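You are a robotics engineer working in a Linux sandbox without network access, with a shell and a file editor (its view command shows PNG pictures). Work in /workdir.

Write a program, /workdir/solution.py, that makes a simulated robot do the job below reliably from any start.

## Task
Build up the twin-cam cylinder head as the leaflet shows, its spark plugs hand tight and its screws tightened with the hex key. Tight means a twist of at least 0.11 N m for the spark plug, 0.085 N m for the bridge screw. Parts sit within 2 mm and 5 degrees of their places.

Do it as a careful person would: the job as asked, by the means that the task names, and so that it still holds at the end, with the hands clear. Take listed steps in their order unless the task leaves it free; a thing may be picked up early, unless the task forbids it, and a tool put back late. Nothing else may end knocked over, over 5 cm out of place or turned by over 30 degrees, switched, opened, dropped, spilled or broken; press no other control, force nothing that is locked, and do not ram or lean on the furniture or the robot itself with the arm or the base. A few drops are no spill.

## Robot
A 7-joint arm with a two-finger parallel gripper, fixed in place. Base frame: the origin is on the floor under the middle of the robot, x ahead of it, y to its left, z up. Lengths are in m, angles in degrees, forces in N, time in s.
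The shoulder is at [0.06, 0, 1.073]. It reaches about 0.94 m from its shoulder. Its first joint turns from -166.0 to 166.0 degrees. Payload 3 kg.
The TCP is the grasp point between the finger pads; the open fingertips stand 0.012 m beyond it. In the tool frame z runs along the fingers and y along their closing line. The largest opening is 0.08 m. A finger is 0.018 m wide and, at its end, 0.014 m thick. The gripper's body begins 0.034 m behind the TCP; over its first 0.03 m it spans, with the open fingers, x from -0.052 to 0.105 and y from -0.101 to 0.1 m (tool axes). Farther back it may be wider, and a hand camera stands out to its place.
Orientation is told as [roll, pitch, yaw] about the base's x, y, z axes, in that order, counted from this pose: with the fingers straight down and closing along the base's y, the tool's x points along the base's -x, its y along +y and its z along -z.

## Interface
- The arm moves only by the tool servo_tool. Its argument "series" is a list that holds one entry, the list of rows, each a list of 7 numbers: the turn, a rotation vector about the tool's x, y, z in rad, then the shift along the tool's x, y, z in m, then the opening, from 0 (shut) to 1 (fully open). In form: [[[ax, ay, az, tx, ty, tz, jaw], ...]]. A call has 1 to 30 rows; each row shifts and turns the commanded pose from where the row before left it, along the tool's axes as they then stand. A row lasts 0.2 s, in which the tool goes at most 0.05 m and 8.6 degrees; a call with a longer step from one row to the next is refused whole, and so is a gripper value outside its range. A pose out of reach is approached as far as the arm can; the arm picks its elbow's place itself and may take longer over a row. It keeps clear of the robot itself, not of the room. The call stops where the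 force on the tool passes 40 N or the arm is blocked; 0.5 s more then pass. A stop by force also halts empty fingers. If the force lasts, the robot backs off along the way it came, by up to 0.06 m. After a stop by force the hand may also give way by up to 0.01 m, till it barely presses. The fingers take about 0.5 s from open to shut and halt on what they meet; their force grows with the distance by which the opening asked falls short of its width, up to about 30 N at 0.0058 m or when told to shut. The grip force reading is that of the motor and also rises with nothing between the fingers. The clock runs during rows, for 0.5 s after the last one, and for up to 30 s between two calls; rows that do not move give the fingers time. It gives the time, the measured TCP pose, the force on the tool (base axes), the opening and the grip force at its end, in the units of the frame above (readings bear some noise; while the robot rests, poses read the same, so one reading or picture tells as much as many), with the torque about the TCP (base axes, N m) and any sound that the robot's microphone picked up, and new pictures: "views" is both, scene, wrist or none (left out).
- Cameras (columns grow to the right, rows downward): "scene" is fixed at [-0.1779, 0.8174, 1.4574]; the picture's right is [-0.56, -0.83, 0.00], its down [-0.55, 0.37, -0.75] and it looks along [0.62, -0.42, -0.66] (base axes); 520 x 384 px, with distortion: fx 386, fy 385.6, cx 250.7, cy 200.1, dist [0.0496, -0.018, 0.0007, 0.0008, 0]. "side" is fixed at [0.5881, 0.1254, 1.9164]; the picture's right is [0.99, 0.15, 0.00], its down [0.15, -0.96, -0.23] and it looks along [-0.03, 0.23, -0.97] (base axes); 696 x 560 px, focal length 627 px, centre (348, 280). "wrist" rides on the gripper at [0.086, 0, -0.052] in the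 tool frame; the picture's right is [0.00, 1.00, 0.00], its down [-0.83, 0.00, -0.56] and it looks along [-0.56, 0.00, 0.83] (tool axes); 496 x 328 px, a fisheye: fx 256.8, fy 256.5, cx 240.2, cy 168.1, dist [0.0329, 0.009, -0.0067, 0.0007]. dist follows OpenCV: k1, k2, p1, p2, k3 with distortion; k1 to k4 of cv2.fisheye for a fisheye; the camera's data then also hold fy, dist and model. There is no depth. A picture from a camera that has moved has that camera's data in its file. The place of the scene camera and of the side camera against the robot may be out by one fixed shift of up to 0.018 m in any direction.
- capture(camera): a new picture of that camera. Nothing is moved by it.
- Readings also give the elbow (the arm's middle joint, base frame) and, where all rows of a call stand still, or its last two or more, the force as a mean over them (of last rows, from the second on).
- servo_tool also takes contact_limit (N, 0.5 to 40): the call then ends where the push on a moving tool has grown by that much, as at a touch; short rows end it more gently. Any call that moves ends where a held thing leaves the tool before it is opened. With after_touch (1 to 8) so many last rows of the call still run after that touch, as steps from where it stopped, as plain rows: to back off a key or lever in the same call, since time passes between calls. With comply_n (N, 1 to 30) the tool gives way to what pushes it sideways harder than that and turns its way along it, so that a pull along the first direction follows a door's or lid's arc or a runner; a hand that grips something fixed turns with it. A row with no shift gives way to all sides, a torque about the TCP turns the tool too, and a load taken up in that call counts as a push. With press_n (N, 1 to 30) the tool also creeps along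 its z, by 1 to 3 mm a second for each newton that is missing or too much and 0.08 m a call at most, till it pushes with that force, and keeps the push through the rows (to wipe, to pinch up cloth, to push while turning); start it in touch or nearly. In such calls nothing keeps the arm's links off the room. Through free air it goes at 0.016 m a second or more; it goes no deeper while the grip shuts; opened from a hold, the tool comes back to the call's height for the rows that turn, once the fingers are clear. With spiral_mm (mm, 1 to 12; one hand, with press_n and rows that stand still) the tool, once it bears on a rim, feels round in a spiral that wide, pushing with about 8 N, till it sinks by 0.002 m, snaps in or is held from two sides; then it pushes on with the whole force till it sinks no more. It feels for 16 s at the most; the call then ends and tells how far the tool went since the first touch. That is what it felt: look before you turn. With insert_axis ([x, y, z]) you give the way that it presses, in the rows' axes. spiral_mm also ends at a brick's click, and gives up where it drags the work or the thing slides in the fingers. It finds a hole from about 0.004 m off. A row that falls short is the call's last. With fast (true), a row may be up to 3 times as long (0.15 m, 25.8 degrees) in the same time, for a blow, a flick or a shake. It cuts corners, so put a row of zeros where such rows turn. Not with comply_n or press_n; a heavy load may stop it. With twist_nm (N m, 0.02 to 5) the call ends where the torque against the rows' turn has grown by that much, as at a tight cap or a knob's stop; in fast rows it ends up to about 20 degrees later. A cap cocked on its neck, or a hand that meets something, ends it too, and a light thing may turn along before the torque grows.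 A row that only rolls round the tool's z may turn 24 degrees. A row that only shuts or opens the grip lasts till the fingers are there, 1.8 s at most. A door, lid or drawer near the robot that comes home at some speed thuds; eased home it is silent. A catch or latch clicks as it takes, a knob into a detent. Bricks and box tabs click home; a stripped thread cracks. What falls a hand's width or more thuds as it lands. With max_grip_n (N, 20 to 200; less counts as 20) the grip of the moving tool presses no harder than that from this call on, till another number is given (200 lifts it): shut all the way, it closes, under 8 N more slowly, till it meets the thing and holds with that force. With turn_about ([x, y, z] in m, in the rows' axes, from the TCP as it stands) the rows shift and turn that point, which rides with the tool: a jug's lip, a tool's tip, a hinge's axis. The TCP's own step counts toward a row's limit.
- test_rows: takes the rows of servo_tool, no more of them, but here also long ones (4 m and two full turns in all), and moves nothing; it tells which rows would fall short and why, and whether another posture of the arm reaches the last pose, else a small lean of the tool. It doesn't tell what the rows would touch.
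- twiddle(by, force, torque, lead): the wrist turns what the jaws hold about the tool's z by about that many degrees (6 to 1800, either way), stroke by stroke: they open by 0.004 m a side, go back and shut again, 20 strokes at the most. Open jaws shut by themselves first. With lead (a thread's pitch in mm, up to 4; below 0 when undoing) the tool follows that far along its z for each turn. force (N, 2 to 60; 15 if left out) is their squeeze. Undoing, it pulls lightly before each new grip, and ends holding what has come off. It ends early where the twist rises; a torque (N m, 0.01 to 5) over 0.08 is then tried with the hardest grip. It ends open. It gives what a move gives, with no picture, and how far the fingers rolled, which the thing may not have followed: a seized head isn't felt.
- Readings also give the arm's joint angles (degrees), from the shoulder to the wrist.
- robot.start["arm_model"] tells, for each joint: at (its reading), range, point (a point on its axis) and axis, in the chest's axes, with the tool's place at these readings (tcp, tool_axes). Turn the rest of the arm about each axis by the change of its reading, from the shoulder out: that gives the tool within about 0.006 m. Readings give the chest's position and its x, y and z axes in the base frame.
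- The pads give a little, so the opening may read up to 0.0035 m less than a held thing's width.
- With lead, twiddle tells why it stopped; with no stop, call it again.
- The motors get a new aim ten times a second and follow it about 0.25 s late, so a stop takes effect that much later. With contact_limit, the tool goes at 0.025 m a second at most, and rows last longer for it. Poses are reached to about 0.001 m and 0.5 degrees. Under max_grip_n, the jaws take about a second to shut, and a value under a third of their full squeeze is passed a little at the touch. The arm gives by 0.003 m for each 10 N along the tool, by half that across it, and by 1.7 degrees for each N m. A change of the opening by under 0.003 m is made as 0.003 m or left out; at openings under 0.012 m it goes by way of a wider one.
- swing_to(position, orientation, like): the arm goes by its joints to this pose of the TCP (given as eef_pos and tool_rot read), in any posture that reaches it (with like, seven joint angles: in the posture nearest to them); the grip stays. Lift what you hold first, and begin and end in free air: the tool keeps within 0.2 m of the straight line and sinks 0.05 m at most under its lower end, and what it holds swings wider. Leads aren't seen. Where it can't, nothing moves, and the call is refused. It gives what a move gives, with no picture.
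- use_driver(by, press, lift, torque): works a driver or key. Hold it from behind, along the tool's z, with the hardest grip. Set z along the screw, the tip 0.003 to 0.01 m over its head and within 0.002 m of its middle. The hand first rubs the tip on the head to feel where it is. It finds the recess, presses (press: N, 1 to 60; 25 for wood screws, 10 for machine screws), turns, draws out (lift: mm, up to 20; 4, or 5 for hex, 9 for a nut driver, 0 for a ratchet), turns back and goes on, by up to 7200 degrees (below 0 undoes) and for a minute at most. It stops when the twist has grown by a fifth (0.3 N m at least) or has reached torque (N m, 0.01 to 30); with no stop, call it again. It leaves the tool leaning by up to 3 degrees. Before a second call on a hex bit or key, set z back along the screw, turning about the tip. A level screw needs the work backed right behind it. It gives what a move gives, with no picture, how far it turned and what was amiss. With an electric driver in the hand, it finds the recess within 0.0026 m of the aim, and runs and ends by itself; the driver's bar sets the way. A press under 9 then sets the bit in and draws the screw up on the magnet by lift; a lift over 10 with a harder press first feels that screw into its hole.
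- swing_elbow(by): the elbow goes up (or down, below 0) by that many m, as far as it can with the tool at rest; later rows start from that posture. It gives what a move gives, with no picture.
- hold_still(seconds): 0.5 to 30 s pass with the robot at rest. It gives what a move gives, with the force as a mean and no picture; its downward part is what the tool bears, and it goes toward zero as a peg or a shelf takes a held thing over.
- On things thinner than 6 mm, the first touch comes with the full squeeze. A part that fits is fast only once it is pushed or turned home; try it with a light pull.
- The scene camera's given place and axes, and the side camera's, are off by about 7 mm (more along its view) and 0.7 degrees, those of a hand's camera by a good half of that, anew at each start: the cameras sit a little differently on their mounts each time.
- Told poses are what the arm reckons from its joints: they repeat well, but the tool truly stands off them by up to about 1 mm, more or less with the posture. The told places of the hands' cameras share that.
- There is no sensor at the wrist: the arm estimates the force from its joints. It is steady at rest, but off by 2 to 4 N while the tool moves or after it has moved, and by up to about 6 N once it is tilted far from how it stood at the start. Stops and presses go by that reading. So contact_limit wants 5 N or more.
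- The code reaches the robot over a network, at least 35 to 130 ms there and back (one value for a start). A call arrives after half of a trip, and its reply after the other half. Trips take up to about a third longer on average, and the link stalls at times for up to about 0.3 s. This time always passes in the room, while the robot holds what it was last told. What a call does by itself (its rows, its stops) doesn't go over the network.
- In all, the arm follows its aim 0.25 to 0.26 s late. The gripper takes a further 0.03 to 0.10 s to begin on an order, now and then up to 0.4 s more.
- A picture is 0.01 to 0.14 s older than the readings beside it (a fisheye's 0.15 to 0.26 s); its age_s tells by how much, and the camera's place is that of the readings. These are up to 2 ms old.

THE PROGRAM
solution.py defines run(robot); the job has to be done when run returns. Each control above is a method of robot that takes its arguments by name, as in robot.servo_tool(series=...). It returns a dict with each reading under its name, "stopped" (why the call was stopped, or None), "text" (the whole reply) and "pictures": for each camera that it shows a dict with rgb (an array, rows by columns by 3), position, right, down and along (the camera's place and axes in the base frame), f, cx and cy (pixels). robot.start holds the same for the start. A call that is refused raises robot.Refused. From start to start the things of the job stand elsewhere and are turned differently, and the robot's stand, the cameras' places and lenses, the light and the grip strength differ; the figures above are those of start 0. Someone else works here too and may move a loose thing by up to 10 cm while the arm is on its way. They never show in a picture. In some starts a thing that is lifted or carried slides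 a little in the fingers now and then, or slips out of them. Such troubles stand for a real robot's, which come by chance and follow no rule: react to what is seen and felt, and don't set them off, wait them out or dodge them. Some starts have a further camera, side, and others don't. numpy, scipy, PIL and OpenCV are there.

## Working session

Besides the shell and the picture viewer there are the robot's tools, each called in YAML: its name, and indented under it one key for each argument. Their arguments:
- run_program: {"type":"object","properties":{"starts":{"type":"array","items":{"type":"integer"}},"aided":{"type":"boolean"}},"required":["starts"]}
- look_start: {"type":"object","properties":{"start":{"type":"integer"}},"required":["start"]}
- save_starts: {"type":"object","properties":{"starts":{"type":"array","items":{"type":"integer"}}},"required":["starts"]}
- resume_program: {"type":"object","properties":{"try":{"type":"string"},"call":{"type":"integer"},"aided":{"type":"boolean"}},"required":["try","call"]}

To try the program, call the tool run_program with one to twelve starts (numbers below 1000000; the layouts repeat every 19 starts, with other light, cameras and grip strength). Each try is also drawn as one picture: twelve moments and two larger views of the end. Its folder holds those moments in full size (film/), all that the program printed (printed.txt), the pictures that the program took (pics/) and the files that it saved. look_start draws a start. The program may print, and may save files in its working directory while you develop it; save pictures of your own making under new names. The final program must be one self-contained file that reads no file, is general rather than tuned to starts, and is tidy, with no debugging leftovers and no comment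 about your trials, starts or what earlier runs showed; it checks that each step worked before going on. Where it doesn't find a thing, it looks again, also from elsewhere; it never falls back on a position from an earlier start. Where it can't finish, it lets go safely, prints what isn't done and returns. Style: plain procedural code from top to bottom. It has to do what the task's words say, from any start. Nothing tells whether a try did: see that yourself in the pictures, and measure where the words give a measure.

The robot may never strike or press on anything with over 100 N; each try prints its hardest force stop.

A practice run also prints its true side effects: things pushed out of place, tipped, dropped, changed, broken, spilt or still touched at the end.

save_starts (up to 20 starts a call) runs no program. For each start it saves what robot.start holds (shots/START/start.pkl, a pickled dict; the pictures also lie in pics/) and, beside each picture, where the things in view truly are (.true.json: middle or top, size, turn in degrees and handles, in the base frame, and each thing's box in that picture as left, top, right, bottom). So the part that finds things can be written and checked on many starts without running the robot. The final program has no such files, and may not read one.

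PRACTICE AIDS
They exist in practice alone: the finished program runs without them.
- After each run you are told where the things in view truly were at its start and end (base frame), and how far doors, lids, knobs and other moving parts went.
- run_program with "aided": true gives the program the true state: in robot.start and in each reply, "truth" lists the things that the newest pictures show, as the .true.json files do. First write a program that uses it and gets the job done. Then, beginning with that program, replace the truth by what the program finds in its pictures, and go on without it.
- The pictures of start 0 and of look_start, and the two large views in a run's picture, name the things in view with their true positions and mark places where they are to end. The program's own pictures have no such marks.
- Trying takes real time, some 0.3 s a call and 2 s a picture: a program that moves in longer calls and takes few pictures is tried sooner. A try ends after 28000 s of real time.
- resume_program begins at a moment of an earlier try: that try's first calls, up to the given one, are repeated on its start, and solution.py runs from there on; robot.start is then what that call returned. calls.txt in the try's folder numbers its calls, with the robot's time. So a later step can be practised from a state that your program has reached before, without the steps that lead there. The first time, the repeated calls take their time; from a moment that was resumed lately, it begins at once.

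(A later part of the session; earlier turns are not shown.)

```bash
cd /workdir; W=200 dev/lg 030_start49 440 760 | head -220
```

```text
 441 1266 lower -> 0.0005101 <87.5 0.4 39.0|0 0 -1> off [-0.4 0.3 0.5]
 443 1268 press_home bridge<87.5 -0.1 23.0|0 0 1> <88.0 0.0 22.5|0 0 1>
 448 1278 lower -> 0.003617 <88.2 -0.2 53.1|0 0 -1> off [-0. -0.3 3.6]
 450 1280 press_home -> True 
 450 1280 forget bridge<88.0 0.0 22.5|0 0 1>
 450 1280 install screw <-88.0 -64.0 20.7|0 0 1> 0.009 0.0108
 450 1280 best_pick -> {cost=3.292 thing=screw<134.4 -184.5 -79.3|0.38 -0.92 0.10> number=2 tool=<145.3 -210.9 -65.3|-0.24 0.58 -0.78> way=} 
 450 1280 approach screw<134.4 -184.5 -79.3|0.38 -0.92 0.10> <145.3 -210.9 -65.3|-0.24 0.58 -0.78> 0.017 
 452 1286 refit -> 0.8889 screw<133.7 -184.9 -79.3|0.39 -0.92 0.10> [cam452] TRUE-me [-151.3 52.5 0.8] tilt 84 me 84.0
 455 1292 lower -> -6.125e-05 <145.5 -210.5 -65.4|-0.25 0.58 -0.78> off [ 0.9 0. -0.1]
 456 1294 grasp -> None grip(use 0 w 10) n2 open 9.0
 457 1294 insert <-81.0 -72.4 59.5|-0.45 0.54 -0.71> 0.0108
 460 1303 gauge -> 0 cam460 TRUE-me [ 76.8 -81.7 -160.9] tilt 84 me 0.2 held-nominal [-0.2 0. -0.3]
 465 1311 lower -> -0.0007248 <-80.7 -72.6 58.4|-0.46 0.54 -0.70> off [-0. -0.4 -0.7]
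 468 1315 refit -> 0 screw<-88.0 -64.0 20.7|0 0 1> [cam468] TRUE-me [ 76.4 -82.4 -112.9] tilt 84 me 0.0
 468 1315 sits -> False 
 474 1332 refit -> 0.7794 screw<-88.0 -63.2 21.8|-0.02 -0.02 1> [cam470 cam472 cam474] TRUE-me [ 76.5 -82.9 -114. ] tilt 84 me 1.4
 474 1332 refit -> 0.8235 screw<-87.8 -63.2 21.8|-0.02 -0.02 1> [cam470 cam472 cam474] TRUE-me [ 76.5 -82.8 -113.9] tilt 84 me 1.7
 474 1332 refit -> 0.8451 screw<-85.7 -64.0 21.9|-0.09 0.01 1> [cam470 cam472 cam474] TRUE-me [ 75.4 -82.5 -114. ] tilt 84 me 5.4
 474 1332 refit -> 0.8696 screw<-85.8 -64.1 21.9|-0.09 0.01 1> [cam470 cam472 cam474] TRUE-me [ 75.6 -82.4 -114. ] tilt 84 me 5.3
 474 1332 refit -> 0.8442 screw<-85.4 -63.9 22.5|-0.11 0 0.99> [cam470 cam472 cam474] TRUE-me [ 75.3 -82.5 -114.6] tilt 84 me 6.1
 474 1332 refit -> 0.8714 screw<-85.3 -63.9 22.1|-0.11 0 0.99> [cam470 cam472 cam474] TRUE-me [ 75.3 -82.5 -114.2] tilt 84 me 6.2
 474 1332 second_look -> False 
 474 1332 best_pick -> {cost=inf} 
 474 1332 best_pick -> {cost=12.57 thing=screw<-85.3 -63.9 22.1|-0.11 0 0.99> number=2 tool=<-78.7 -68.4 52.8|-0.56 0.30 -0.77> way=} 
 474 1332 approach screw<-85.3 -63.9 22.1|-0.11 0 0.99> <-78.7 -68.4 52.8|-0.56 0.30 -0.77> 0.017 
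 476 1344 refit -> 0.9231 screw<-86.1 -64.0 22.1|-0.11 0 0.99> [cam476] TRUE-me [ 76.1 -82.4 -114.2] tilt 84 me 6.2
 479 1350 lower -> 0.0006136 <-79.2 -68.0 53.4|-0.56 0.29 -0.77> off [0.6 0.2 0.6]
 482 1354 find_again screw<-86.1 -64.0 22.1|-0.11 0 0.99>
 482 1354 look_round [0.43 0.412 0.858] screw<-86.1 -64.0 22.1|-0.11 0 0.99>
 488 1372 forget screw<-86.1 -64.0 22.1|-0.11 0 0.99>
 488 1372 refit -> 0 screw<-8.1 -142.7 -51.7|0.10 -0.12 -0.99> [cam488 cam484] TRUE-me [ -5.1 -1.8 -10.1] tilt 84 me 170.8
 488 1372 refit -> 0 screw<-9.5 -140.2 -44.1|0.07 -0.04 -1> [cam488 cam484] TRUE-me [ -3.2 -5.5 -17.5] tilt 84 me 175.6
 488 1372 refit -> 0.6667 screw<-114.9 -78.0 -50.9|-0.09 -0.04 -0.99> [cam486 cam484 cam488] TRUE-me [104.6 -67.8 -10.7] tilt 84 me 174.2
 488 1372 refit -> 0.5 screw<-113.7 -77.6 -42.1|-0.05 -0.06 -1> [cam486 cam484 cam488] TRUE-me [102.8 -67.8 -19.6] tilt 84 me 175.6
 488 1372 refit -> 0.4474 screw<-127.1 -83.2 -81.0|0.99 -0.07 0.11> [cam486 cam484] TRUE-me [100.3 -62.1 2.4] tilt 84 me 83.6
 488 1372 refit -> 0.1818 screw<-127.9 -87.7 -71.1|0.98 -0.14 0.11> [cam486 cam484] TRUE-me [101.2 -56.5 -7.6] tilt 84 me 83.5
 488 1372 refit -> 0 screw<13.1 -134.0 -79.3|-0.90 -0.42 0.10> [cam488 cam484] TRUE-me [-10.9 -6. 0.8] tilt 84 me 84.0
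 488 1372 refit -> 0 screw<13.1 -134.0 -73.2|-0.90 -0.42 0.10> [cam488 cam484] TRUE-me [-10.9 -6. -5.3] tilt 84 me 84.0
 488 1372 refit -> 0.3333 screw<-94.3 -95.7 -79.3|-0.81 0.57 0.10> [cam484 cam488 cam486] TRUE-me [ 95.2 -59.4 0.8] tilt 84 me 84.3
 488 1372 refit -> 0.2679 screw<-92.9 -95.7 -70.2|-0.80 0.60 0.10> [cam484 cam488 cam486] TRUE-me [ 93.4 -59.8 -8.2] tilt 84 me 84.5
 488 1372 refit -> 0.3514 screw<-119.8 68.8 -79.2|0.70 0.71 0.10> [cam486 cam484] TRUE-me [ 97.5 -226. 0.7] tilt 84 me 84.1
 488 1372 refit -> 0.2105 screw<-118.2 69.8 -70.2|0.67 0.74 0.10> [cam486 cam484] TRUE-me [ 96.3 -227.4 -8.2] tilt 84 me 84.0
 488 1372 refit -> 0 screw<-8.1 -142.7 -51.7|0.10 -0.12 -0.99> [cam488 cam484] TRUE-me [ -5.1 -1.8 -10.1] tilt 84 me 170.8
 488 1372 refit -> 0 screw<-9.5 -140.2 -44.1|0.07 -0.04 -1> [cam488 cam484] TRUE-me [ -3.2 -5.5 -17.5] tilt 84 me 175.6
 488 1372 refit -> 0.6667 screw<-114.9 -78.0 -50.9|-0.09 -0.04 -0.99> [cam486 cam484 cam488] TRUE-me [104.6 -67.8 -10.7] tilt 84 me 174.2
 488 1372 refit -> 0.5 screw<-113.7 -77.6 -42.1|-0.05 -0.06 -1> [cam486 cam484 cam488] TRUE-me [102.8 -67.8 -19.6] tilt 84 me 175.6
 488 1372 FOUND screw<-113.7 -77.6 -42.1|-0.05 -0.06 -1> TRUE-me [102.8 -67.8 -19.6] tilt 84 me 175.6
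 488 1372 PRINT Trying again: the fingers did not get hold of the screw
 488 1372 recover
 488 1372 best_pick -> {cost=4.156 thing=screw<441.2 -91.5 -79.3|0.92 -0.38 0.10> number=4 tool=<467.2 -102.2 -65.2|-0.45 0.18 -0.87> way=} 
 488 1372 approach screw<441.2 -91.5 -79.3|0.92 -0.38 0.10> <467.2 -102.2 -65.2|-0.45 0.18 -0.87> 0.017 
 491 1383 refit -> 0.9375 screw<441.2 -91.4 -79.3|0.92 -0.37 0.10> [cam491] TRUE-me [-0.3 0.7 0.8] tilt 84 me 84.0
 494 1388 lower -> -0.001467 <466.2 -101.8 -66.7|-0.45 0.17 -0.88> off [-0.8 0.8 -1.5]
 495 1390 grasp -> None grip(use 0 w 10) n4 open 8.6
 496 1391 insert <-80.9 -72.5 59.1|-0.53 0.63 -0.57> 0.0108
 498 1398 gauge -> 0 cam498 TRUE-me [-0.3 1.3 -0.4] tilt 1 me 0.2 held-nominal [-0.2 0. -1.8]
 503 1404 * servo_tool <-80.8 -73.3 64.0|-0.52 0.62 -0.58> stopped in row 3: the held thing left the tool; the commanded pose is now the measured one
 504 1406 lower -> 0.005497 <-80.2 -73.1 63.4|-0.52 0.62 -0.58> off [-0. -2.2 5.5]
 505 1409 PRINT Trying again: the screw has slipped out of the fingers
 505 1409 recover
 506 1410 find_again screw<-82.0 -71.9 -97.3|0 0 1>
 506 1410 look_round [0.429 0.402 0.739] screw<-82.0 -71.9 -97.3|0 0 1>
 512 1430 forget screw<-82.0 -71.9 -97.3|0 0 1>
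 512 1430 refit -> 0.2409 screw<-112.3 -102.2 -52.4|-0.15 -0.10 -0.98> [cam510 cam512 cam508] TRUE-me [102.9 -42.7 -9.4] tilt 84 me 169.7
 512 1430 refit -> 0.1181 screw<-112.5 -101.3 -51.4|0 0 -1> [cam510 cam512 cam508] TRUE-me [100.8 -45. -10.2] tilt 84 me 180.0
 512 1430 refit -> 0.1757 screw<-24.6 -152.9 -52.0|0 -0.02 -1> [cam512 cam508 cam510] TRUE-me [13. 6.8 -9.6] tilt 84 me 178.9
 512 1430 refit -> 0.08 screw<-24.8 -153.8 -41.2|-0.04 0.01 -1> [cam512 cam508 cam510] TRUE-me [ 13.7 7.2 -20.4] tilt 84 me 177.8
 512 1430 refit -> 0.04615 screw<-108.1 -126.8 -77.6|-0.31 0.94 0.12> [cam510 cam512 cam508] TRUE-me [101.1 -34.1 -1.2] tilt 84 me 83.0
 512 1430 refit -> 0 screw<-107.7 -124.8 -79.6|-0.38 0.91 0.14> [cam510 cam512 cam508] TRUE-me [101.9 -35.6 0.6] tilt 84 me 82.0
 512 1430 refit -> 0.06024 screw<-120.3 -86.2 -79.8|0.53 -0.84 0.11> [cam510 cam512 cam508] TRUE-me [100.6 -47.3 1.3] tilt 84 me 83.8
 512 1430 refit -> 0.1429 screw<-121.3 -86.8 -70.2|0.48 -0.87 0.11> [cam510 cam512 cam508] TRUE-me [102.3 -46.3 -8.3] tilt 84 me 83.7
 512 1430 refit -> 0 screw<2.9 -140.5 -78.1|-0.88 -0.46 0.15> [cam512 cam510 cam508] TRUE-me [-1.2 1.1 -1. ] tilt 84 me 81.5
 512 1430 refit -> 0.1667 screw<4.0 -142.5 -73.8|-0.89 -0.43 0.15> [cam512 cam510 cam508] TRUE-me [-2. 2.8 -5.3] tilt 84 me 81.5
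 512 1430 refit -> 0.08654 screw<-132.2 -114.1 -77.9|0.65 0.75 0.13> [cam510 cam512 cam508] TRUE-me [110.6 -43.8 -0.9] tilt 84 me 82.7
 512 1430 refit -> 0.1099 screw<-133.7 -112.5 -79.2|0.63 0.76 0.12> [cam510 cam512 cam508] TRUE-me [112.4 -45.6 0.5] tilt 84 me 83.1
 512 1430 refit -> 0.1333 screw<-95.8 -89.1 -76.7|-0.66 -0.74 0.12> [cam510 cam512 cam508] TRUE-me [ 94.3 -45.9 -2. ] tilt 84 me 82.8
 512 1430 refit -> 0.1188 screw<-94.1 -86.6 -70.4|-0.68 -0.72 0.15> [cam510 cam512 cam508] TRUE-me [ 92.9 -48.8 -8.7] tilt 84 me 81.5
 512 1430 refit -> 0 screw<-98.1 -84.0 -54.3|-0.02 -0.02 -1> [cam510 cam512] TRUE-me [ 86.8 -62. -7.3] tilt 84 me 178.2
 512 1430 refit -> 0 screw<-98.1 -84.0 -42.3|-0.02 -0.02 -1> [cam510 cam512] TRUE-me [ 86.8 -62. -19.3] tilt 84 me 178.2
 512 1430 refit -> 0 screw<-89.5 -136.6 -51.4|0 0 -1> [cam510 cam512] TRUE-me [ 77.8 -9.8 -10.2] tilt 84 me 180.0
 512 1430 refit -> 0 screw<-89.5 -136.6 -51.4|0 0 -1> [cam510 cam512] TRUE-me [ 77.8 -9.8 -10.2] tilt 84 me 180.0
 512 1430 refit -> 0.1935 screw<-3.2 -139.1 -58.6|-0.01 -0.12 -0.99> [cam510 cam512 cam508] TRUE-me [-8.4 -5.4 -3.1] tilt 84 me 172.9
 512 1430 refit -> 0 screw<-3.6 -135.0 -47.1|0.02 -0.14 -0.99> [cam510 cam512 cam508] TRUE-me [ -8.4 -9.3 -14.7] tilt 84 me 172.0
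 512 1430 refit -> 0.2409 screw<-112.3 -102.2 -52.4|-0.15 -0.10 -0.98> [cam510 cam512 cam508] TRUE-me [102.9 -42.7 -9.4] tilt 84 me 169.7
 512 1430 refit -> 0.1181 screw<-112.5 -101.3 -51.4|0 0 -1> [cam510 cam512 cam508] TRUE-me [100.8 -45. -10.2] tilt 84 me 180.0
 512 1430 refit -> 0.1757 screw<-24.6 -152.9 -52.0|0 -0.02 -1> [cam512 cam508 cam510] TRUE-me [13. 6.8 -9.6] tilt 84 me 178.9
 512 1430 refit -> 0.08 screw<-24.8 -153.8 -41.2|-0.04 0.01 -1> [cam512 cam508 cam510] TRUE-me [ 13.7 7.2 -20.4] tilt 84 me 177.8
 512 1430 refit -> 0.04615 screw<-108.1 -126.8 -77.6|-0.31 0.94 0.12> [cam510 cam512 cam508] TRUE-me [101.1 -34.1 -1.2] tilt 84 me 83.0
 512 1430 refit -> 0 screw<-107.7 -124.8 -79.6|-0.38 0.91 0.14> [cam510 cam512 cam508] TRUE-me [101.9 -35.6 0.6] tilt 84 me 82.0
 512 1430 refit -> 0.06024 screw<-120.3 -86.2 -79.8|0.53 -0.84 0.11> [cam510 cam512 cam508] TRUE-me [100.6 -47.3 1.3] tilt 84 me 83.8
 512 1430 refit -> 0.1429 screw<-121.3 -86.8 -70.2|0.48 -0.87 0.11> [cam510 cam512 cam508] TRUE-me [102.3 -46.3 -8.3] tilt 84 me 83.7
 512 1430 refit -> 0 screw<2.9 -140.5 -78.1|-0.88 -0.46 0.15> [cam512 cam510 cam508] TRUE-me [-1.2 1.1 -1. ] tilt 84 me 81.5
 512 1430 refit -> 0.1667 screw<4.0 -142.5 -73.8|-0.89 -0.43 0.15> [cam512 cam510 cam508] TRUE-me [-2. 2.8 -5.3] tilt 84 me 81.5
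 512 1430 refit -> 0.08654 screw<-132.2 -114.1 -77.9|0.65 0.75 0.13> [cam510 cam512 cam508] TRUE-me [110.6 -43.8 -0.9] tilt 84 me 82.7
 512 1430 refit -> 0.1099 screw<-133.7 -112.5 -79.2|0.63 0.76 0.12> [cam510 cam512 cam508] TRUE-me [112.4 -45.6 0.5] tilt 84 me 83.1
 512 1430 refit -> 0.1333 screw<-95.8 -89.1 -76.7|-0.66 -0.74 0.12> [cam510 cam512 cam508] TRUE-me [ 94.3 -45.9 -2. ] tilt 84 me 82.8
 512 1430 refit -> 0.1188 screw<-94.1 -86.6 -70.4|-0.68 -0.72 0.15> [cam510 cam512 cam508] TRUE-me [ 92.9 -48.8 -8.7] tilt 84 me 81.5
 512 1430 refit -> 0 screw<-98.1 -84.0 -54.3|-0.02 -0.02 -1> [cam510 cam512] TRUE-me [ 86.8 -62. -7.3] tilt 84 me 178.2
 512 1430 refit -> 0 screw<-98.1 -84.0 -42.3|-0.02 -0.02 -1> [cam510 cam512] TRUE-me [ 86.8 -62. -19.3] tilt 84 me 178.2
 512 1430 refit -> 0 screw<-89.5 -136.6 -51.4|0 0 -1> [cam510 cam512] TRUE-me [ 77.8 -9.8 -10.2] tilt 84 me 180.0
 512 1430 refit -> 0 screw<-89.5 -136.6 -51.4|0 0 -1> [cam510 cam512] TRUE-me [ 77.8 -9.8 -10.2] tilt 84 me 180.0
 512 1430 refit -> 0.1935 screw<-3.2 -139.1 -58.6|-0.01 -0.12 -0.99> [cam510 cam512 cam508] TRUE-me [-8.4 -5.4 -3.1] tilt 84 me 172.9
 512 1430 refit -> 0 screw<-3.6 -135.0 -47.1|0.02 -0.14 -0.99> [cam510 cam512 cam508] TRUE-me [ -8.4 -9.3 -14.7] tilt 84 me 172.0
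 512 1430 search -> None missing ['screw']
 521 1455 refit -> 0 screw<-26.5 -146.1 -46.5|0.12 -0.20 -0.97> [cam516 cam521 cam514 cam519] TRUE-me [ 13. 2.8 -15.5] tilt 84 me 166.4
 521 1455 refit -> 0 screw<-26.5 -146.1 -42.9|0.12 -0.20 -0.97> [cam516 cam521 cam514 cam519] TRUE-me [ 13. 2.8 -19.1] tilt 84 me 166.4
 521 1455 refit -> 0 screw<218.1 -145.4 -51.4|0 0 -1> [cam514 cam521] TRUE-me [-229.7 -1. -10.2] tilt 84 me 180.0
 521 1455 refit -> 0 screw<218.1 -145.4 -51.4|0 0 -1> [cam514 cam521] TRUE-me [-229.7 -1. -10.2] tilt 84 me 180.0
 521 1455 refit -> 0.3333 screw<-119.2 -67.1 -77.0|0.74 -0.66 0.10> [cam516 cam519] TRUE-me [ 96.1 -69.1 -1.5] tilt 84 me 84.0
 521 1455 refit -> 0.2344 screw<-120.0 -66.0 -70.3|0.71 -0.69 0.11> [cam516 cam519] TRUE-me [ 97.5 -69.8 -8.3] tilt 84 me 83.7
 521 1455 refit -> 0 screw<3.2 -141.6 -79.8|-0.94 -0.33 0.13> [cam514 cam521 cam516 cam519] TRUE-me [-0.5 0.3 0.9] tilt 84 me 82.7
 521 1455 refit -> 0.1757 screw<4.4 -145.0 -74.3|-0.94 -0.32 0.13> [cam514 cam521 cam516 cam519] TRUE-me [-1.7 3.4 -4.7] tilt 84 me 82.3
 521 1455 refit -> 0 screw<-3.9 -73.4 -51.4|0 0 -1> [cam514 cam516] TRUE-me [ -7.7 -73. -10.2] tilt 84 me 180.0
 521 1455 refit -> 0 screw<-3.9 -73.4 -42.4|0 0 -1> [cam514 cam516] TRUE-me [ -7.7 -73. -19.2] tilt 84 me 180.0
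 521 1455 refit -> 0.7826 screw<-93.6 -94.1 -77.6|-0.77 0.63 0.09> [cam516 cam519 cam514] TRUE-me [ 93.8 -62. -0.7] tilt 84 me 84.7
 521 1455 refit -> 0.2364 screw<-94.2 -95.2 -70.4|-0.76 0.64 0.10> [cam516 cam519 cam514] TRUE-me [ 94.2 -61.1 -8. ] tilt 84 me 84.3
 521 1455 refit -> 0 screw<100.5 -88.3 -53.6|0.01 0.02 -1> [cam516 cam514] TRUE-me [-112.3 -58.5 -8. ] tilt 84 me 178.5
 521 1455 refit -> 0.3077 screw<96.5 -91.9 -42.3|0.01 -0.02 -1> [cam516 cam514] TRUE-me [-108.3 -54.2 -19.3] tilt 84 me 178.7
 521 1455 refit -> 0 screw<188.1 -171.3 -79.3|0 0.99 0.10> [cam514 cam516] TRUE-me [-199.7 9.7 0.8] tilt 84 me 84.0
 521 1455 refit -> 0 screw<188.1 -171.3 -79.3|0 0.99 0.10> [cam514 cam516] TRUE-me [-199.7 9.7 0.8] tilt 84 me 84.0
 521 1455 refit -> 0 screw<205.5 -124.6 -79.3|-0.64 -0.76 0.10> [cam514 cam521] TRUE-me [-207.4 -10.1 0.8] tilt 84 me 84.0
 521 1455 refit -> 0 screw<205.5 -124.6 -79.3|-0.64 -0.76 0.10> [cam514 cam521] TRUE-me [-207.4 -10.1 0.8] tilt 84 me 84.0
 521 1455 refit -> 0.2879 screw<-29.6 -157.2 -79.8|0.75 0.65 0.12> [cam514 cam516 cam521] TRUE-me [6.5 0.9 1. ] tilt 84 me 83.1
 521 1455 refit -> 0 screw<-24.7 -156.7 -79.6|0.79 0.60 0.16> [cam514 cam516 cam521] TRUE-me [1.1 1.1 0.3] tilt 84 me 81.0
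 521 1455 refit -> 0.15 screw<-103.8 -83.4 -51.4|0 0 -1> [cam514 cam516 cam519] TRUE-me [ 92.1 -63. -10.2] tilt 84 me 179.9
 521 1455 refit -> 0.075 screw<-103.3 -79.9 -42.5|0 -0.01 -1> [cam514 cam516 cam519] TRUE-me [ 91.7 -66.4 -19.1] tilt 84 me 179.6
 521 1455 refit -> 0 screw<-26.5 -146.1 -46.5|0.12 -0.20 -0.97> [cam516 cam521 cam514 cam519] TRUE-me [ 13. 2.8 -15.5] tilt 84 me 166.4
 521 1455 refit -> 0 screw<-26.5 -146.1 -42.9|0.12 -0.20 -0.97> [cam516 cam521 cam514 cam519] TRUE-me [ 13. 2.8 -19.1] tilt 84 me 166.4
 521 1455 refit -> 0 screw<218.1 -145.4 -51.4|0 0 -1> [cam514 cam521] TRUE-me [-229.7 -1. -10.2] tilt 84 me 180.0
 521 1455 refit -> 0 screw<218.1 -145.4 -51.4|0 0 -1> [cam514 cam521] TRUE-me [-229.7 -1. -10.2] tilt 84 me 180.0
 521 1455 refit -> 0.3333 screw<-119.2 -67.1 -77.0|0.74 -0.66 0.10> [cam516 cam519] TRUE-me [ 96.1 -69.1 -1.5] tilt 84 me 84.0
 521 1455 refit -> 0.2344 screw<-120.0 -66.0 -70.3|0.71 -0.69 0.11> [cam516 cam519] TRUE-me [ 97.5 -69.8 -8.3] tilt 84 me 83.7
 521 1455 refit -> 0 screw<3.2 -141.6 -79.8|-0.94 -0.33 0.13> [cam514 cam521 cam516 cam519] TRUE-me [-0.5 0.3 0.9] tilt 84 me 82.7
 521 1455 refit -> 0.1757 screw<4.4 -145.0 -74.3|-0.94 -0.32 0.13> [cam514 cam521 cam516 cam519] TRUE-me [-1.7 3.4 -4.7] tilt 84 me 82.3
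 521 1455 refit -> 0 screw<-3.9 -73.4 -51.4|0 0 -1> [cam514 cam516] TRUE-me [ -7.7 -73. -10.2] tilt 84 me 180.0
 521 1455 refit -> 0 screw<-3.9 -73.4 -42.4|0 0 -1> [cam514 cam516] TRUE-me [ -7.7 -73. -19.2] tilt 84 me 180.0
 521 1455 refit -> 0.7826 screw<-93.6 -94.1 -77.6|-0.77 0.63 0.09> [cam516 cam519 cam514] TRUE-me [ 93.8 -62. -0.7] tilt 84 me 84.7
 521 1455 refit -> 0.2364 screw<-94.2 -95.2 -70.4|-0.76 0.64 0.10> [cam516 cam519 cam514] TRUE-me [ 94.2 -61.1 -8. ] tilt 84 me 84.3
 521 1455 refit -> 0 screw<100.5 -88.3 -53.6|0.01 0.02 -1> [cam516 cam514] TRUE-me [-112.3 -58.5 -8. ] tilt 84 me 178.5
 521 1455 refit -> 0.3077 screw<96.5 -91.9 -42.3|0.01 -0.02 -1> [cam516 cam514] TRUE-me [-108.3 -54.2 -19.3] tilt 84 me 178.7
 521 1455 refit -> 0 screw<188.1 -171.3 -79.3|0 0.99 0.10> [cam514 cam516] TRUE-me [-199.7 9.7 0.8] tilt 84 me 84.0
 521 1455 refit -> 0 screw<188.1 -171.3 -79.3|0 0.99 0.10> [cam514 cam516] TRUE-me [-199.7 9.7 0.8] tilt 84 me 84.0
 521 1455 refit -> 0 screw<205.5 -124.6 -79.3|-0.64 -0.76 0.10> [cam514 cam521] TRUE-me [-207.4 -10.1 0.8] tilt 84 me 84.0
 521 1455 refit -> 0 screw<205.5 -124.6 -79.3|-0.64 -0.76 0.10> [cam514 cam521] TRUE-me [-207.4 -10.1 0.8] tilt 84 me 84.0
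 521 1455 refit -> 0.2879 screw<-29.6 -157.2 -79.8|0.75 0.65 0.12> [cam514 cam516 cam521] TRUE-me [6.5 0.9 1. ] tilt 84 me 83.1
 521 1455 refit -> 0 screw<-24.7 -156.7 -79.6|0.79 0.60 0.16> [cam514 cam516 cam521] TRUE-me [1.1 1.1 0.3] tilt 84 me 81.0
 521 1455 refit -> 0.15 screw<-103.8 -83.4 -51.4|0 0 -1> [cam514 cam516 cam519] TRUE-me [ 92.1 -63. -10.2] tilt 84 me 179.9
 521 1455 refit -> 0.075 screw<-103.3 -79.9 -42.5|0 -0.01 -1> [cam514 cam516 cam519] TRUE-me [ 91.7 -66.4 -19.1] tilt 84 me 179.6
 521 1455 search -> None missing ['screw']
 521 1455 best_pick -> {cost=inf} 
 521 1455 best_pick -> {cost=9.939 thing=screw<317.4 -18.8 -79.2|0.99 0 0.10> number=42 tool=<327.1 -18.8 -66.5|0.44 0 -0.90> way=} 
 521 1455 approach screw<317.4 -18.8 -79.2|0.99 0 0.10> <327.1 -18.8 -66.5|0.44 0 -0.90> 0.013 
 524 1478 refit -> 0.8393 screw<318.7 -18.9 -79.2|0.99 0 0.10> [cam524] TRUE-me [-345.6 -127.5 0.7] tilt 84 me 84.0
 525 1480 * swing_elbow <327.8 -19.2 -20.3|0.44 0 -0.90> out of reach, approached as far as the arm can: row 1
 528 1486 lower -> -2.475e-05 <328.4 -19.2 -66.5|0.44 0 -0.90> off [-0.3 -0.2 -0. ]
 529 1487 grasp -> None grip(use 1 w 6) n42 open 3.5
 533 1498 lower -> -0.0004004 <-409.9 -135.4 -66.5|0 0.44 -0.90> off [ 0.3 0.2 -0.4]
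 535 1501 find_again screw<-409.9 -145.0 -79.2|0 0.99 0.11>
 535 1501 look_round [0.156 0.593 0.743] screw<-409.9 -145.0 -79.2|0 0.99 0.11>
 542 1524 forget screw<-409.9 -145.0 -79.2|0 0.99 0.11>
 542 1524 refit -> 0.8857 screw<-409.2 -145.7 -79.9|-0.02 0.99 0.13> [cam542 cam537 cam539] TRUE-me [311.8 77.6 133.1] tilt 97 me 82.7
 542 1524 refit -> 0.8611 screw<-409.5 -145.7 -79.4|-0.01 0.99 0.10> [cam542 cam537 cam539] TRUE-me [311.9 77.6 132.9] tilt 97 me 84.0
 542 1524 FOUND screw<-409.5 -145.7 -79.4|-0.01 0.99 0.10> TRUE-me [311.9 77.6 132.9] tilt 97 me 84.0
 542 1524 refit -> 0 screw<-406.7 -125.6 -46.7|-0.05 0.03 -1> [cam542 cam539 cam537] TRUE-me [309.7 72.2 117.1] tilt 97 me 176.6
 542 1524 refit -> 0 screw<-406.7 -125.6 -41.6|-0.05 0.03 -1> [cam542 cam539 cam537] TRUE-me [309.7 72.2 112. ] tilt 97 me 176.6
 542 1524 refit -> 0.2424 screw<-412.0 -109.4 -79.8|0.21 -0.97 0.11> [cam539 cam542 cam537] TRUE-me [311. 71.4 133.3] tilt 97 me 83.9
 542 1524 refit -> 0.1967 screw<-415.9 -110.2 -73.9|0.19 -0.98 0.11> [cam539 cam542 cam537] TRUE-me [315.2 72.3 127.4] tilt 97 me 83.9
 542 1524 refit -> 0.09615 screw<-441.3 -120.9 -81.9|0.99 0.04 0.09> [cam539 cam542 cam537] TRUE-me [328.3 67.4 135.6] tilt 97 me 84.8
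 542 1524 refit -> 0.0991 screw<-442.8 -123.2 -69.9|1 0.02 0.09> [cam539 cam542 cam537] TRUE-me [329.8 70. 123.7] tilt 97 me 85.1
 542 1524 refit -> 0 screw<-382.9 -123.7 -79.3|-0.99 0.09 0.10> [cam539 cam537 cam542] TRUE-me [300.3 69.5 132.8] tilt 97 me 84.0
 542 1524 refit -> 0 screw<-383.1 -125.3 -70.2|-0.98 0.13 0.11> [cam539 cam537 cam542] TRUE-me [300.4 70.4 123.7] tilt 97 me 83.7
 542 1524 refit -> 0 screw<-426.1 -96.9 -79.3|0.57 -0.82 0.10> [cam539 cam542 cam537] TRUE-me [319.7 56.5 132.8] tilt 97 me 84.0
 542 1524 refit -> 0 screw<-426.1 -100.7 -69.5|0.59 -0.80 0.07> [cam539 cam542 cam537] TRUE-me [319.2 60.1 123.5] tilt 97 me 86.0
 542 1524 refit -> 0 screw<-393.6 -97.0 -79.3|-0.57 -0.81 0.10> [cam539 cam537 cam542] TRUE-me [304.6 56.6 132.8] tilt 97 me 84.0
 542 1524 refit -> 0 screw<-399.4 -101.4 -69.5|-0.58 -0.81 0.09> [cam539 cam537 cam542] TRUE-me [310.4 60.9 123.3] tilt 97 me 84.9
 542 1524 refit -> 0 screw<-412.8 60.5 -63.4|-0.03 0.27 -0.96> [cam537 cam542 cam539] TRUE-me [ 315.5 -117.5 133.3] tilt 97 me 164.1
 542 1524 refit -> 0 screw<-413.2 64.6 -51.4|0 0 -1> [cam537 cam542 cam539] TRUE-me [ 315.5 -117.5 121.8] tilt 97 me 180.0
 542 1524 refit -> 0.125 screw<-410.5 -141.8 -50.1|-0.05 0 -1> [cam539 cam542 cam537] TRUE-me [313.6 88.9 120.5] tilt 97 me 176.9
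 542 1524 refit -> 0.1364 screw<-408.8 -144.0 -45.2|-0.08 -0.05 -1> [cam539 cam542 cam537] TRUE-me [312.2 91.9 115.5] tilt 97 me 174.9
 542 1524 refit -> 0 screw<-667.8 -72.7 -79.3|0.70 -0.70 0.10> [cam539 cam542] TRUE-me [559.4 30.6 132.8] tilt 97 me 84.0
 542 1524 refit -> 0 screw<-667.8 -72.7 -79.3|0.70 -0.70 0.10> [cam539 cam542] TRUE-me [559.4 30.6 132.8] tilt 97 me 84.0
 542 1524 refit -> 0.7895 screw<-117.3 -80.0 -48.7|0 0 -1> [cam537 cam539 cam542] TRUE-me [ 19.6 27.1 119.1] tilt 97 me 179.6
 542 1524 refit -> 0 screw<-117.3 -80.0 -40.9|0 0 -1> [cam537 cam539 cam542] TRUE-me [ 19.6 27.1 111.3] tilt 97 me 179.6
 542 1524 refit -> 0 screw<-508.7 -207.0 -51.4|0 0 -1> [cam542 cam537 cam539] TRUE-me [411. 154.1 121.8] tilt 97 me 180.0
 542 1524 refit -> 0 screw<-508.7 -207.0 -51.4|0 0 -1> [cam542 cam537 cam539] TRUE-me [411. 154.1 121.8] tilt 97 me 180.0
 542 1524 refit -> 0 screw<-497.0 -203.8 -51.4|0 0 -1> [cam542 cam537 cam539] TRUE-me [399.3 150.9 121.8] tilt 97 me 180.0
 542 1524 refit -> 0 screw<-497.0 -203.8 -51.4|0 0 -1> [cam542 cam537 cam539] TRUE-me [399.3 150.9 121.8] tilt 97 me 180.0
 542 1524 refit -> 0 screw<-406.7 -125.6 -46.7|-0.05 0.03 -1> [cam542 cam539 cam537] TRUE-me [309.7 72.2 117.1] tilt 97 me 176.6
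 542 1524 refit -> 0 screw<-406.7 -125.6 -41.6|-0.05 0.03 -1> [cam542 cam539 cam537] TRUE-me [309.7 72.2 112. ] tilt 97 me 176.6
 542 1524 refit -> 0.2424 screw<-412.0 -109.4 -79.8|0.21 -0.97 0.11> [cam539 cam542 cam537] TRUE-me [311. 71.4 133.3] tilt 97 me 83.9
 542 1524 refit -> 0.1967 screw<-415.9 -110.2 -73.9|0.19 -0.98 0.11> [cam539 cam542 cam537] TRUE-me [315.2 72.3 127.4] tilt 97 me 83.9
 542 1524 refit -> 0.09615 screw<-441.3 -120.9 -81.9|0.99 0.04 0.09> [cam539 cam542 cam537] TRUE-me [328.3 67.4 135.6] tilt 97 me 84.8
 542 1524 refit -> 0.0991 screw<-442.8 -123.2 -69.9|1 0.02 0.09> [cam539 cam542 cam537] TRUE-me [329.8 70. 123.7] tilt 97 me 85.1
 542 1524 refit -> 0 screw<-382.9 -123.7 -79.3|-0.99 0.09 0.10> [cam539 cam537 cam542] TRUE-me [300.3 69.5 132.8] tilt 97 me 84.0
 542 1524 refit -> 0 screw<-383.1 -125.3 -70.2|-0.98 0.13 0.11> [cam539 cam537 cam542] TRUE-me [300.4 70.4 123.7] tilt 97 me 83.7
 542 1524 refit -> 0 screw<-426.1 -96.9 -79.3|0.57 -0.82 0.10> [cam539 cam542 cam537] TRUE-me [319.7 56.5 132.8] tilt 97 me 84.0
 542 1524 refit -> 0 screw<-426.1 -100.7 -69.5|0.59 -0.80 0.07> [cam539 cam542 cam537] TRUE-me [319.2 60.1 123.5] tilt 97 me 86.0
 542 1524 refit -> 0 screw<-393.6 -97.0 -79.3|-0.57 -0.81 0.10> [cam539 cam537 cam542] TRUE-me [304.6 56.6 132.8] tilt 97 me 84.0
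 542 1524 refit -> 0 screw<-399.4 -101.4 -69.5|-0.58 -0.81 0.09> [cam539 cam537 cam542] TRUE-me [310.4 60.9 123.3] tilt 97 me 84.9
 542 1524 refit -> 0 screw<-412.8 60.5 -63.4|-0.03 0.27 -0.96> [cam537 cam542 cam539] TRUE-me [ 315.5 -117.5 133.3] tilt 97 me 164.1
 542 1524 refit -> 0 screw<-413.2 64.6 -51.4|0 0 -1> [cam537 cam542 cam539] TRUE-me [ 315.5 -117.5 121.8] tilt 97 me 180.0
 542 1524 refit -> 0.125 screw<-410.5 -141.8 -50.1|-0.05 0 -1> [cam539 cam542 cam537] TRUE-me [313.6 88.9 120.5] tilt 97 me 176.9
 542 1524 refit -> 0.1364 screw<-408.8 -144.0 -45.2|-0.08 -0.05 -1> [cam539 cam542 cam537] TRUE-me [312.2 91.9 115.5] tilt 97 me 174.9
 542 1524 refit -> 0 screw<-667.8 -72.7 -79.3|0.70 -0.70 0.10> [cam539 cam542] TRUE-me [559.4 30.6 132.8] tilt 97 me 84.0
 542 1524 refit -> 0 screw<-667.8 -72.7 -79.3|0.70 -0.70 0.10> [cam539 cam542] TRUE-me [559.4 30.6 132.8] tilt 97 me 84.0
 542 1524 refit -> 0.7895 screw<-117.3 -80.0 -48.7|0 0 -1> [cam537 cam539 cam542] TRUE-me [ 19.6 27.1 119.1] tilt 97 me 179.6
 542 1524 refit -> 0 screw<-117.3 -80.0 -40.9|0 0 -1> [cam537 cam539 cam542] TRUE-me [ 19.6 27.1 111.3] tilt 97 me 179.6
 542 1524 refit -> 0 screw<-508.7 -207.0 -51.4|0 0 -1> [cam542 cam537 cam539] TRUE-me [411. 154.1 121.8] tilt 97 me 180.0
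 542 1524 refit -> 0 screw<-508.7 -207.0 -51.4|0 0 -1> [cam542 cam537 cam539] TRUE-me [411. 154.1 121.8] tilt 97 me 180.0
 542 1524 refit -> 0 screw<-497.0 -203.8 -51.4|0 0 -1> [cam542 cam537 cam539] TRUE-me [399.3 150.9 121.8] tilt 97 me 180.0
 542 1524 refit -> 0 screw<-497.0 -203.8 -51.4|0 0 -1> [cam542 cam537 cam539] TRUE-me [399.3 150.9 121.8] tilt 97 me 180.0
 542 1524 search -> None missing ['screw']
 550 1546 refit -> 0.2344 screw<-408.4 -121.9 -55.3|-0.09 -0.02 -1> [cam546 cam550 cam544 cam548] TRUE-me [312.1 69.4 125.6] tilt 97 me 174.5
 550 1546 refit -> 0 screw<-410.2 -118.2 -44.2|-0.08 -0.03 -1> [cam546 cam550 cam544 cam548] TRUE-me [313.7 65.8 114.5] tilt 97 me 175.0
 550 1546 refit -> 0 screw<-409.3 -145.8 -80.6|-0.04 0.99 0.16> [cam544 cam550 cam546 cam548] TRUE-me [312.1 77.8 133.3] tilt 97 me 80.6
 550 1546 refit -> 0.1395 screw<-412.2 -145.2 -73.8|-0.03 0.99 0.16> [cam544 cam550 cam546 cam548] TRUE-me [314.9 77.3 126.5] tilt 97 me 80.7
 550 1546 refit -> 0.1739 screw<-409.0 -131.4 -56.7|0.04 0.02 -1> [cam546 cam548 cam544 cam550] TRUE-me [310.7 78.1 127.1] tilt 97 me 177.5
 550 1546 refit -> 0.125 screw<-406.5 -133.8 -44.9|0.03 0.04 -1> [cam546 cam548 cam544 cam550] TRUE-me [308.4 80.3 115.3] tilt 97 me 177.3
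 550 1546 refit -> 0.06452 screw<-385.6 -121.3 -80.4|-0.99 -0.01 0.10> [cam550 cam546 cam544 cam548] TRUE-me [303. 68.7 134. ] tilt 97 me 84.0
```

```bash
cd /workdir; W=170 dev/lg 030_start49 420 900 'refit\|forget\|best_pick\|look_round\|recover' | head -150; cat dev/v2.py; ls runs/030_start49 | head -30
```

```text
 420 1221 * servo_tool <247.9 15.5 -51.5|0 0 -1> 
 422 1224 find_again bridge<228.2 56.2 -81.3|0 0 1>
 428 1241 FOUND bridge<228.1 55.6 -81.9|0 0 1> TRUE-me [0.3 0.5 1. ] tilt 0 me 0.0
 428 1241 approach bridge<228.1 55.6 -81.9|0 0 1> <228.1 55.7 -66.4|0 0 -1> 0.025 
 433 1253 lower -> 0.0005081 <228.0 56.4 -65.6|0 0 -1> off [0.4 0.4 0.5]
 434 1255 grasp -> None grip(use 0 w 18) n0 open 17.9
 435 1256 insert <88.0 0.0 38.0|0 0 -1> 0.0085
 437 1259 gauge -> 0 cam437 TRUE-me [0.3 0.6 0.9] tilt 0 me 0.2 held-nominal [0.5 0. 0.5]
 441 1266 lower -> 0.0005101 <87.5 0.4 39.0|0 0 -1> off [-0.4 0.3 0.5]
 443 1268 press_home bridge<87.5 -0.1 23.0|0 0 1> <88.0 0.0 22.5|0 0 1>
 448 1278 lower -> 0.003617 <88.2 -0.2 53.1|0 0 -1> off [-0. -0.3 3.6]
 450 1280 press_home -> True 
 450 1280 install screw <-88.0 -64.0 20.7|0 0 1> 0.009 0.0108
 450 1280 approach screw<134.4 -184.5 -79.3|0.38 -0.92 0.10> <145.3 -210.9 -65.3|-0.24 0.58 -0.78> 0.017 
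 455 1292 lower -> -6.125e-05 <145.5 -210.5 -65.4|-0.25 0.58 -0.78> off [ 0.9 0. -0.1]
 456 1294 grasp -> None grip(use 0 w 10) n2 open 9.0
 457 1294 insert <-81.0 -72.4 59.5|-0.45 0.54 -0.71> 0.0108
 460 1303 gauge -> 0 cam460 TRUE-me [ 76.8 -81.7 -160.9] tilt 84 me 0.2 held-nominal [-0.2 0. -0.3]
 465 1311 lower -> -0.0007248 <-80.7 -72.6 58.4|-0.46 0.54 -0.70> off [-0. -0.4 -0.7]
 468 1315 sits -> False 
 474 1332 second_look -> False 
 474 1332 approach screw<-85.3 -63.9 22.1|-0.11 0 0.99> <-78.7 -68.4 52.8|-0.56 0.30 -0.77> 0.017 
 479 1350 lower -> 0.0006136 <-79.2 -68.0 53.4|-0.56 0.29 -0.77> off [0.6 0.2 0.6]
 482 1354 find_again screw<-86.1 -64.0 22.1|-0.11 0 0.99>
 488 1372 FOUND screw<-113.7 -77.6 -42.1|-0.05 -0.06 -1> TRUE-me [102.8 -67.8 -19.6] tilt 84 me 175.6
 488 1372 PRINT Trying again: the fingers did not get hold of the screw
 488 1372 approach screw<441.2 -91.5 -79.3|0.92 -0.38 0.10> <467.2 -102.2 -65.2|-0.45 0.18 -0.87> 0.017 
 494 1388 lower -> -0.001467 <466.2 -101.8 -66.7|-0.45 0.17 -0.88> off [-0.8 0.8 -1.5]
 495 1390 grasp -> None grip(use 0 w 10) n4 open 8.6
 496 1391 insert <-80.9 -72.5 59.1|-0.53 0.63 -0.57> 0.0108
 498 1398 gauge -> 0 cam498 TRUE-me [-0.3 1.3 -0.4] tilt 1 me 0.2 held-nominal [-0.2 0. -1.8]
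 503 1404 * servo_tool <-80.8 -73.3 64.0|-0.52 0.62 -0.58> stopped in row 3: the held thing left the tool; the commanded pose is now the measured one
 504 1406 lower -> 0.005497 <-80.2 -73.1 63.4|-0.52 0.62 -0.58> off [-0. -2.2 5.5]
 505 1409 PRINT Trying again: the screw has slipped out of the fingers
 506 1410 find_again screw<-82.0 -71.9 -97.3|0 0 1>
 512 1430 search -> None missing ['screw']
 521 1455 search -> None missing ['screw']
 521 1455 approach screw<317.4 -18.8 -79.2|0.99 0 0.10> <327.1 -18.8 -66.5|0.44 0 -0.90> 0.013 
 525 1480 * swing_elbow <327.8 -19.2 -20.3|0.44 0 -0.90> out of reach, approached as far as the arm can: row 1
 528 1486 lower -> -2.475e-05 <328.4 -19.2 -66.5|0.44 0 -0.90> off [-0.3 -0.2 -0. ]
 529 1487 grasp -> None grip(use 1 w 6) n42 open 3.5
 533 1498 lower -> -0.0004004 <-409.9 -135.4 -66.5|0 0.44 -0.90> off [ 0.3 0.2 -0.4]
 535 1501 find_again screw<-409.9 -145.0 -79.2|0 0.99 0.11>
 542 1524 FOUND screw<-409.5 -145.7 -79.4|-0.01 0.99 0.10> TRUE-me [311.9 77.6 132.9] tilt 97 me 84.0
 542 1524 search -> None missing ['screw']
 550 1546 FOUND screw<-124.7 59.4 -71.0|0.07 0.99 0.13> TRUE-me [ 25.9 -127.4 124.1] tilt 97 me 82.4
 550 1546 approach screw<-409.5 -145.7 -79.4|-0.01 0.99 0.10> <-409.7 -117.2 -65.4|0.01 -0.63 -0.78> 0.017 
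 556 1564 lower -> 0.0002054 <-410.4 -117.2 -65.2|0 -0.63 -0.78> off [-0.5 0.2 0.2]
 557 1565 grasp -> None grip(use 0 w 10) n2 open 9.0
 558 1566 insert <-93.5 -73.5 59.5|0.35 0.61 -0.71> 0.0108
 560 1572 gauge -> 0 cam560 TRUE-me [ -9.5 12.1 -27.8] tilt 97 me 0.2 held-nominal [-0.3 0. 0.1]
 562 1575 * servo_tool <-93.9 -75.0 70.7|0.35 0.61 -0.71> stopped in row 4: the held thing left the tool; the commanded pose is now the measured one
 562 1575 PRINT Trying again: the arm met something
 563 1576 find_again screw<-88.4 -65.6 -97.3|0 0.01 1>
 569 1593 FOUND screw<12.1 -165.0 -79.4|0.52 0.85 0.10> TRUE-me [-32.4 6.3 0.9] tilt 84 me 84.0
 569 1593 approach screw<12.1 -165.0 -79.4|0.52 0.85 0.10> <25.3 -143.2 -66.2|0.23 0.38 -0.90> 0.017 
 574 1614 lower -> 0.0001084 <25.3 -142.5 -66.1|0.24 0.37 -0.90> off [0.1 0. 0.1]
 575 1616 grasp -> None grip(use 1 w 10) n10 open 9.0
 578 1624 lower -> -4.81e-05 <-409.5 -120.0 -65.7|0 0.44 -0.90> off [ 0.4 -0.3 -0. ]
 580 1627 find_again screw<-409.5 -145.5 -79.0|0 0.99 0.10>
 587 1650 FOUND screw<-409.3 -146.4 -79.3|0 0.99 0.10> TRUE-me [342.1 128.4 82.9] tilt 84 me 84.0
 587 1650 approach screw<-409.3 -146.4 -79.3|0 0.99 0.10> <-409.3 -118.3 -65.2|0 -0.48 -0.87> 0.017 
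 593 1667 lower -> -0.0001996 <-409.7 -119.6 -65.5|0 -0.48 -0.88> off [-0.5 -1.1 -0.2]
 594 1668 grasp -> None grip(use 0 w 10) n5 open 9.0
 595 1669 insert <-99.1 -64.0 59.1|0.82 0 -0.57> 0.0108
 597 1675 gauge -> 0 cam597 TRUE-me [ 22.1 61.7 -79.6] tilt 84 me 0.5 held-nominal [ 0.9 0. -0.8]
 603 1683 lower -> 0.009553 <-98.7 -64.2 67.5|0.82 0 -0.57> off [ 0.1 -0.3 9.6]
 604 1693 * servo_tool <-101.4 -59.0 62.2|0.83 -0.01 -0.56> the tool went since the first touch: [0.0019, 0.0055, -0.0053] | heard: thud | stopped in row 8: the held thin
 604 1693 PRINT Trying again: the screw has slipped out of the fingers
 605 1694 find_again screw<-90.2 -59.1 -97.3|-0.01 0 1>
 611 1712 FOUND screw<-37.7 -177.5 -79.4|0.08 0.99 0.10> TRUE-me [24.9 16. 0.9] tilt 84 me 84.0
 611 1712 FOUND screw<-109.8 -87.1 -35.4|-0.10 -0.07 -0.99> TRUE-me [44.1 85.5 55.7] tilt 84 me 173.1
 611 1712 approach screw<-37.7 -177.5 -79.4|0.08 0.99 0.10> <-36.8 -165.8 -66.4|-0.02 -0.24 -0.97> 0.013 
 616 1734 lower -> -0.0002626 <-38.6 -165.3 -66.7|-0.03 -0.24 -0.97> off [-0.9 1. -0.3]
 617 1736 grasp -> None grip(use 1 w 6) n38 open 3.5
 620 1746 lower -> -0.0002149 <-409.1 -125.9 -66.1|0 0.24 -0.97> off [ 1. -0.4 -0.2]
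 622 1748 find_again screw<-409.1 -114.2 -78.8|0 -0.99 0.10>
 628 1765 FOUND screw<-409.2 -113.0 -79.3|0.01 -0.99 0.10> TRUE-me [341.8 125.5 82.9] tilt 84 me 84.0
 628 1765 approach screw<-409.2 -113.0 -79.3|0.01 -0.99 0.10> <-408.9 -141.1 -65.2|0 0.48 -0.87> 0.017 
 633 1778 lower -> 0.0007834 <-409.0 -139.9 -64.5|0 0.48 -0.87> off [0.4 0.1 0.8]
 634 1779 grasp -> None grip(use 0 w 10) n5 open 8.6
 635 1780 insert <-79.5 -71.1 59.1|-0.63 0.53 -0.57> 0.0108
 637 1786 gauge -> 0 cam637 TRUE-me [ 21.1 61.3 -78.9] tilt 84 me 0.2 held-nominal [0.7 0. 0.5]
 642 1793 * servo_tool <-79.2 -72.6 62.7|-0.62 0.52 -0.58> heard: thud | stopped in row 4: the held thing left the tool; the commanded pose is now the measured one
 643 1794 lower -> 0.003065 <-78.7 -72.9 61.9|-0.62 0.52 -0.58> off [-0.7 -1. 3.1]
 644 1802 * servo_tool <-67.8 -82.2 13.7|-0.57 0.58 -0.59> the tool went since the first touch: [0.0006, -0.0134, -0.0466]
 644 1802 PRINT Trying again: the screw has slipped out of the fingers
 645 1804 find_again screw<-73.5 -71.7 -97.1|-0.12 -0.10 0.99>
 651 1821 FOUND screw<-233.2 -55.2 -70.6|-0.40 0.91 0.07> TRUE-me [172.1 38.5 74.7] tilt 84 me 86.2
 651 1821 search -> None missing ['screw']
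 659 1844 search -> None missing ['screw']
 668 1869 search -> None missing ['screw']
 677 1895 search -> None missing ['screw']
 677 1895 approach screw<-233.2 -55.2 -70.6|-0.40 0.91 0.07> <-244.1 -30.4 -60.7|-0.03 0.06 -1> 0.017 
 682 1918 lower -> 0.0006559 <-244.6 -29.8 -60.1|-0.03 0.06 -1> off [-0.7 0.8 0.7]
 683 1919 grasp -> None grip(use 1 w 10) n8 open 9.0
 686 1929 lower -> 0.0002862 <-409.5 -141.2 -67.6|0 -0.10 -0.99> off [ 0.4 -0.3 0.3]
 688 1932 find_again screw<-409.6 -114.0 -79.2|0 -0.99 0.10>
 694 1948 FOUND screw<-409.3 -113.3 -79.4|0.02 -0.99 0.10> TRUE-me [341.8 125.8 82.9] tilt 84 me 84.0
 694 1948 search -> None missing ['screw']
 702 1970 FOUND screw<-119.5 77.9 -42.5|-0.03 -0.01 -1> TRUE-me [ 52.7 -80.5 62.9] tilt 84 me 178.4
 702 1970 search -> None missing ['screw']
 702 1970 approach screw<-409.3 -113.3 -79.4|0.02 -0.99 0.10> <-408.8 -141.4 -65.3|-0.01 0.48 -0.87> 0.017 
 708 1988 lower -> -0.0004796 <-409.5 -140.2 -65.8|-0.01 0.48 -0.88> off [ 0.3 0.4 -0.5]
 709 1990 grasp -> None grip(use 0 w 10) n5 open 9.0
 710 1991 insert <-77.6 -67.8 59.1|-0.77 0.28 -0.57> 0.0108
 712 1997 gauge -> 0 cam712 TRUE-me [ 19.8 61.2 -78.1] tilt 84 me 0.3 held-nominal [ 0.1 0. -0.7]
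 718 2005 lower -> 0.00814 <-77.5 -68.0 66.7|-0.77 0.28 -0.57> off [ 0. -0.6 8.1]
 719 2018 * servo_tool <-77.7 -77.0 60.2|-0.77 0.29 -0.57> the tool went since the first touch: [-0.0064, -0.0064, -0.0062] | heard: thud | stopped in row 8: the held thi
 719 2018 PRINT Trying again: the screw has slipped out of the fingers
 719 2018 PRINT Stopped: a step failed again and again
 719 2018 return_key
 719 2018 wind_up
 720 2023 PRINT Trying again: the screw has slipped out of the fingers
 721 2024 find_again screw<2.0 -82.1 -90.8|-0.09 -0.81 0.57>
 728 2046 search -> None missing ['screw']
 736 2066 FOUND screw<-143.8 -94.3 -79.3|-0.42 0.90 0.10> TRUE-me [83.1 77.8 82.8] tilt 84 me 84.0
 736 2066 search -> None missing ['screw']
 736 2066 wind_up
 737 2075 PRINT Not done: screw, 4 not fitted and 0 not known to be tight
 737 2075 PRINT end t=2075 cpu=288
# v2.py RUN n n n : pictures with overlays of known things and the load
from lib import *
import os
ims=[]
S=float(os.environ.get('S',1.5)); C=os.environ.get('C')
for n in map(int,sys.argv[2:]):
    cam=state(sys.argv[1],n); items=[]
    for t in things:
        held = arm['load'] is not None and t is arm['load']
        P=cam['tool']@arm['held'] if held else t['pose']
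        if t['kind']=='head' or os.environ.get('RAW'): continue
        if angle(P[:3,3]-cam['pose'][:3,3],cam['pose'][:3,2])<60:
            m=outline_of(SHAPES[t['kind']],apply(inverse(P),cam['pose'][:3,3]))[::2]
            if len(m): items.append((apply(P,m[:,:3]),(255,0,255) if held else (0,255,0)))
    im=draw(cam,items,S)
    if C:
        x0,y0,x1,y1=[int(int(v)*S) for v in C.split(',')]; im=im[y0:y1,x0:x1].copy()
    ims.append(label(im,str(n)))
sheet(ims,int(os.environ.get('N',2)))
all.txt
c0002.pkl
c0004.pkl
c0006.pkl
c0008.pkl
c0010.pkl
c0012.pkl
c0015.pkl
c0017.pkl
c0020.pkl
c0023.pkl
c0025.pkl
c0027.pkl
c0029.pkl
c0031.pkl
c0033.pkl
c0035.pkl
c0037.pkl
c0039.pkl
c0041.pkl
c0043.pkl
c0045.pkl
c0047.pkl
c0049.pkl
c0051.pkl
c0053.pkl
c0055.pkl
c0057.pkl
c0069.pkl
c0071.pkl
```

```bash
cd /workdir/dev; export OMP_NUM_THREADS=1 OPENBLAS_NUM_THREADS=1; S=1.6 N=2 RAW=1 python3 v2.py 030_start49/ 460 470 472 474 476 486
```

```text
(no output)
```

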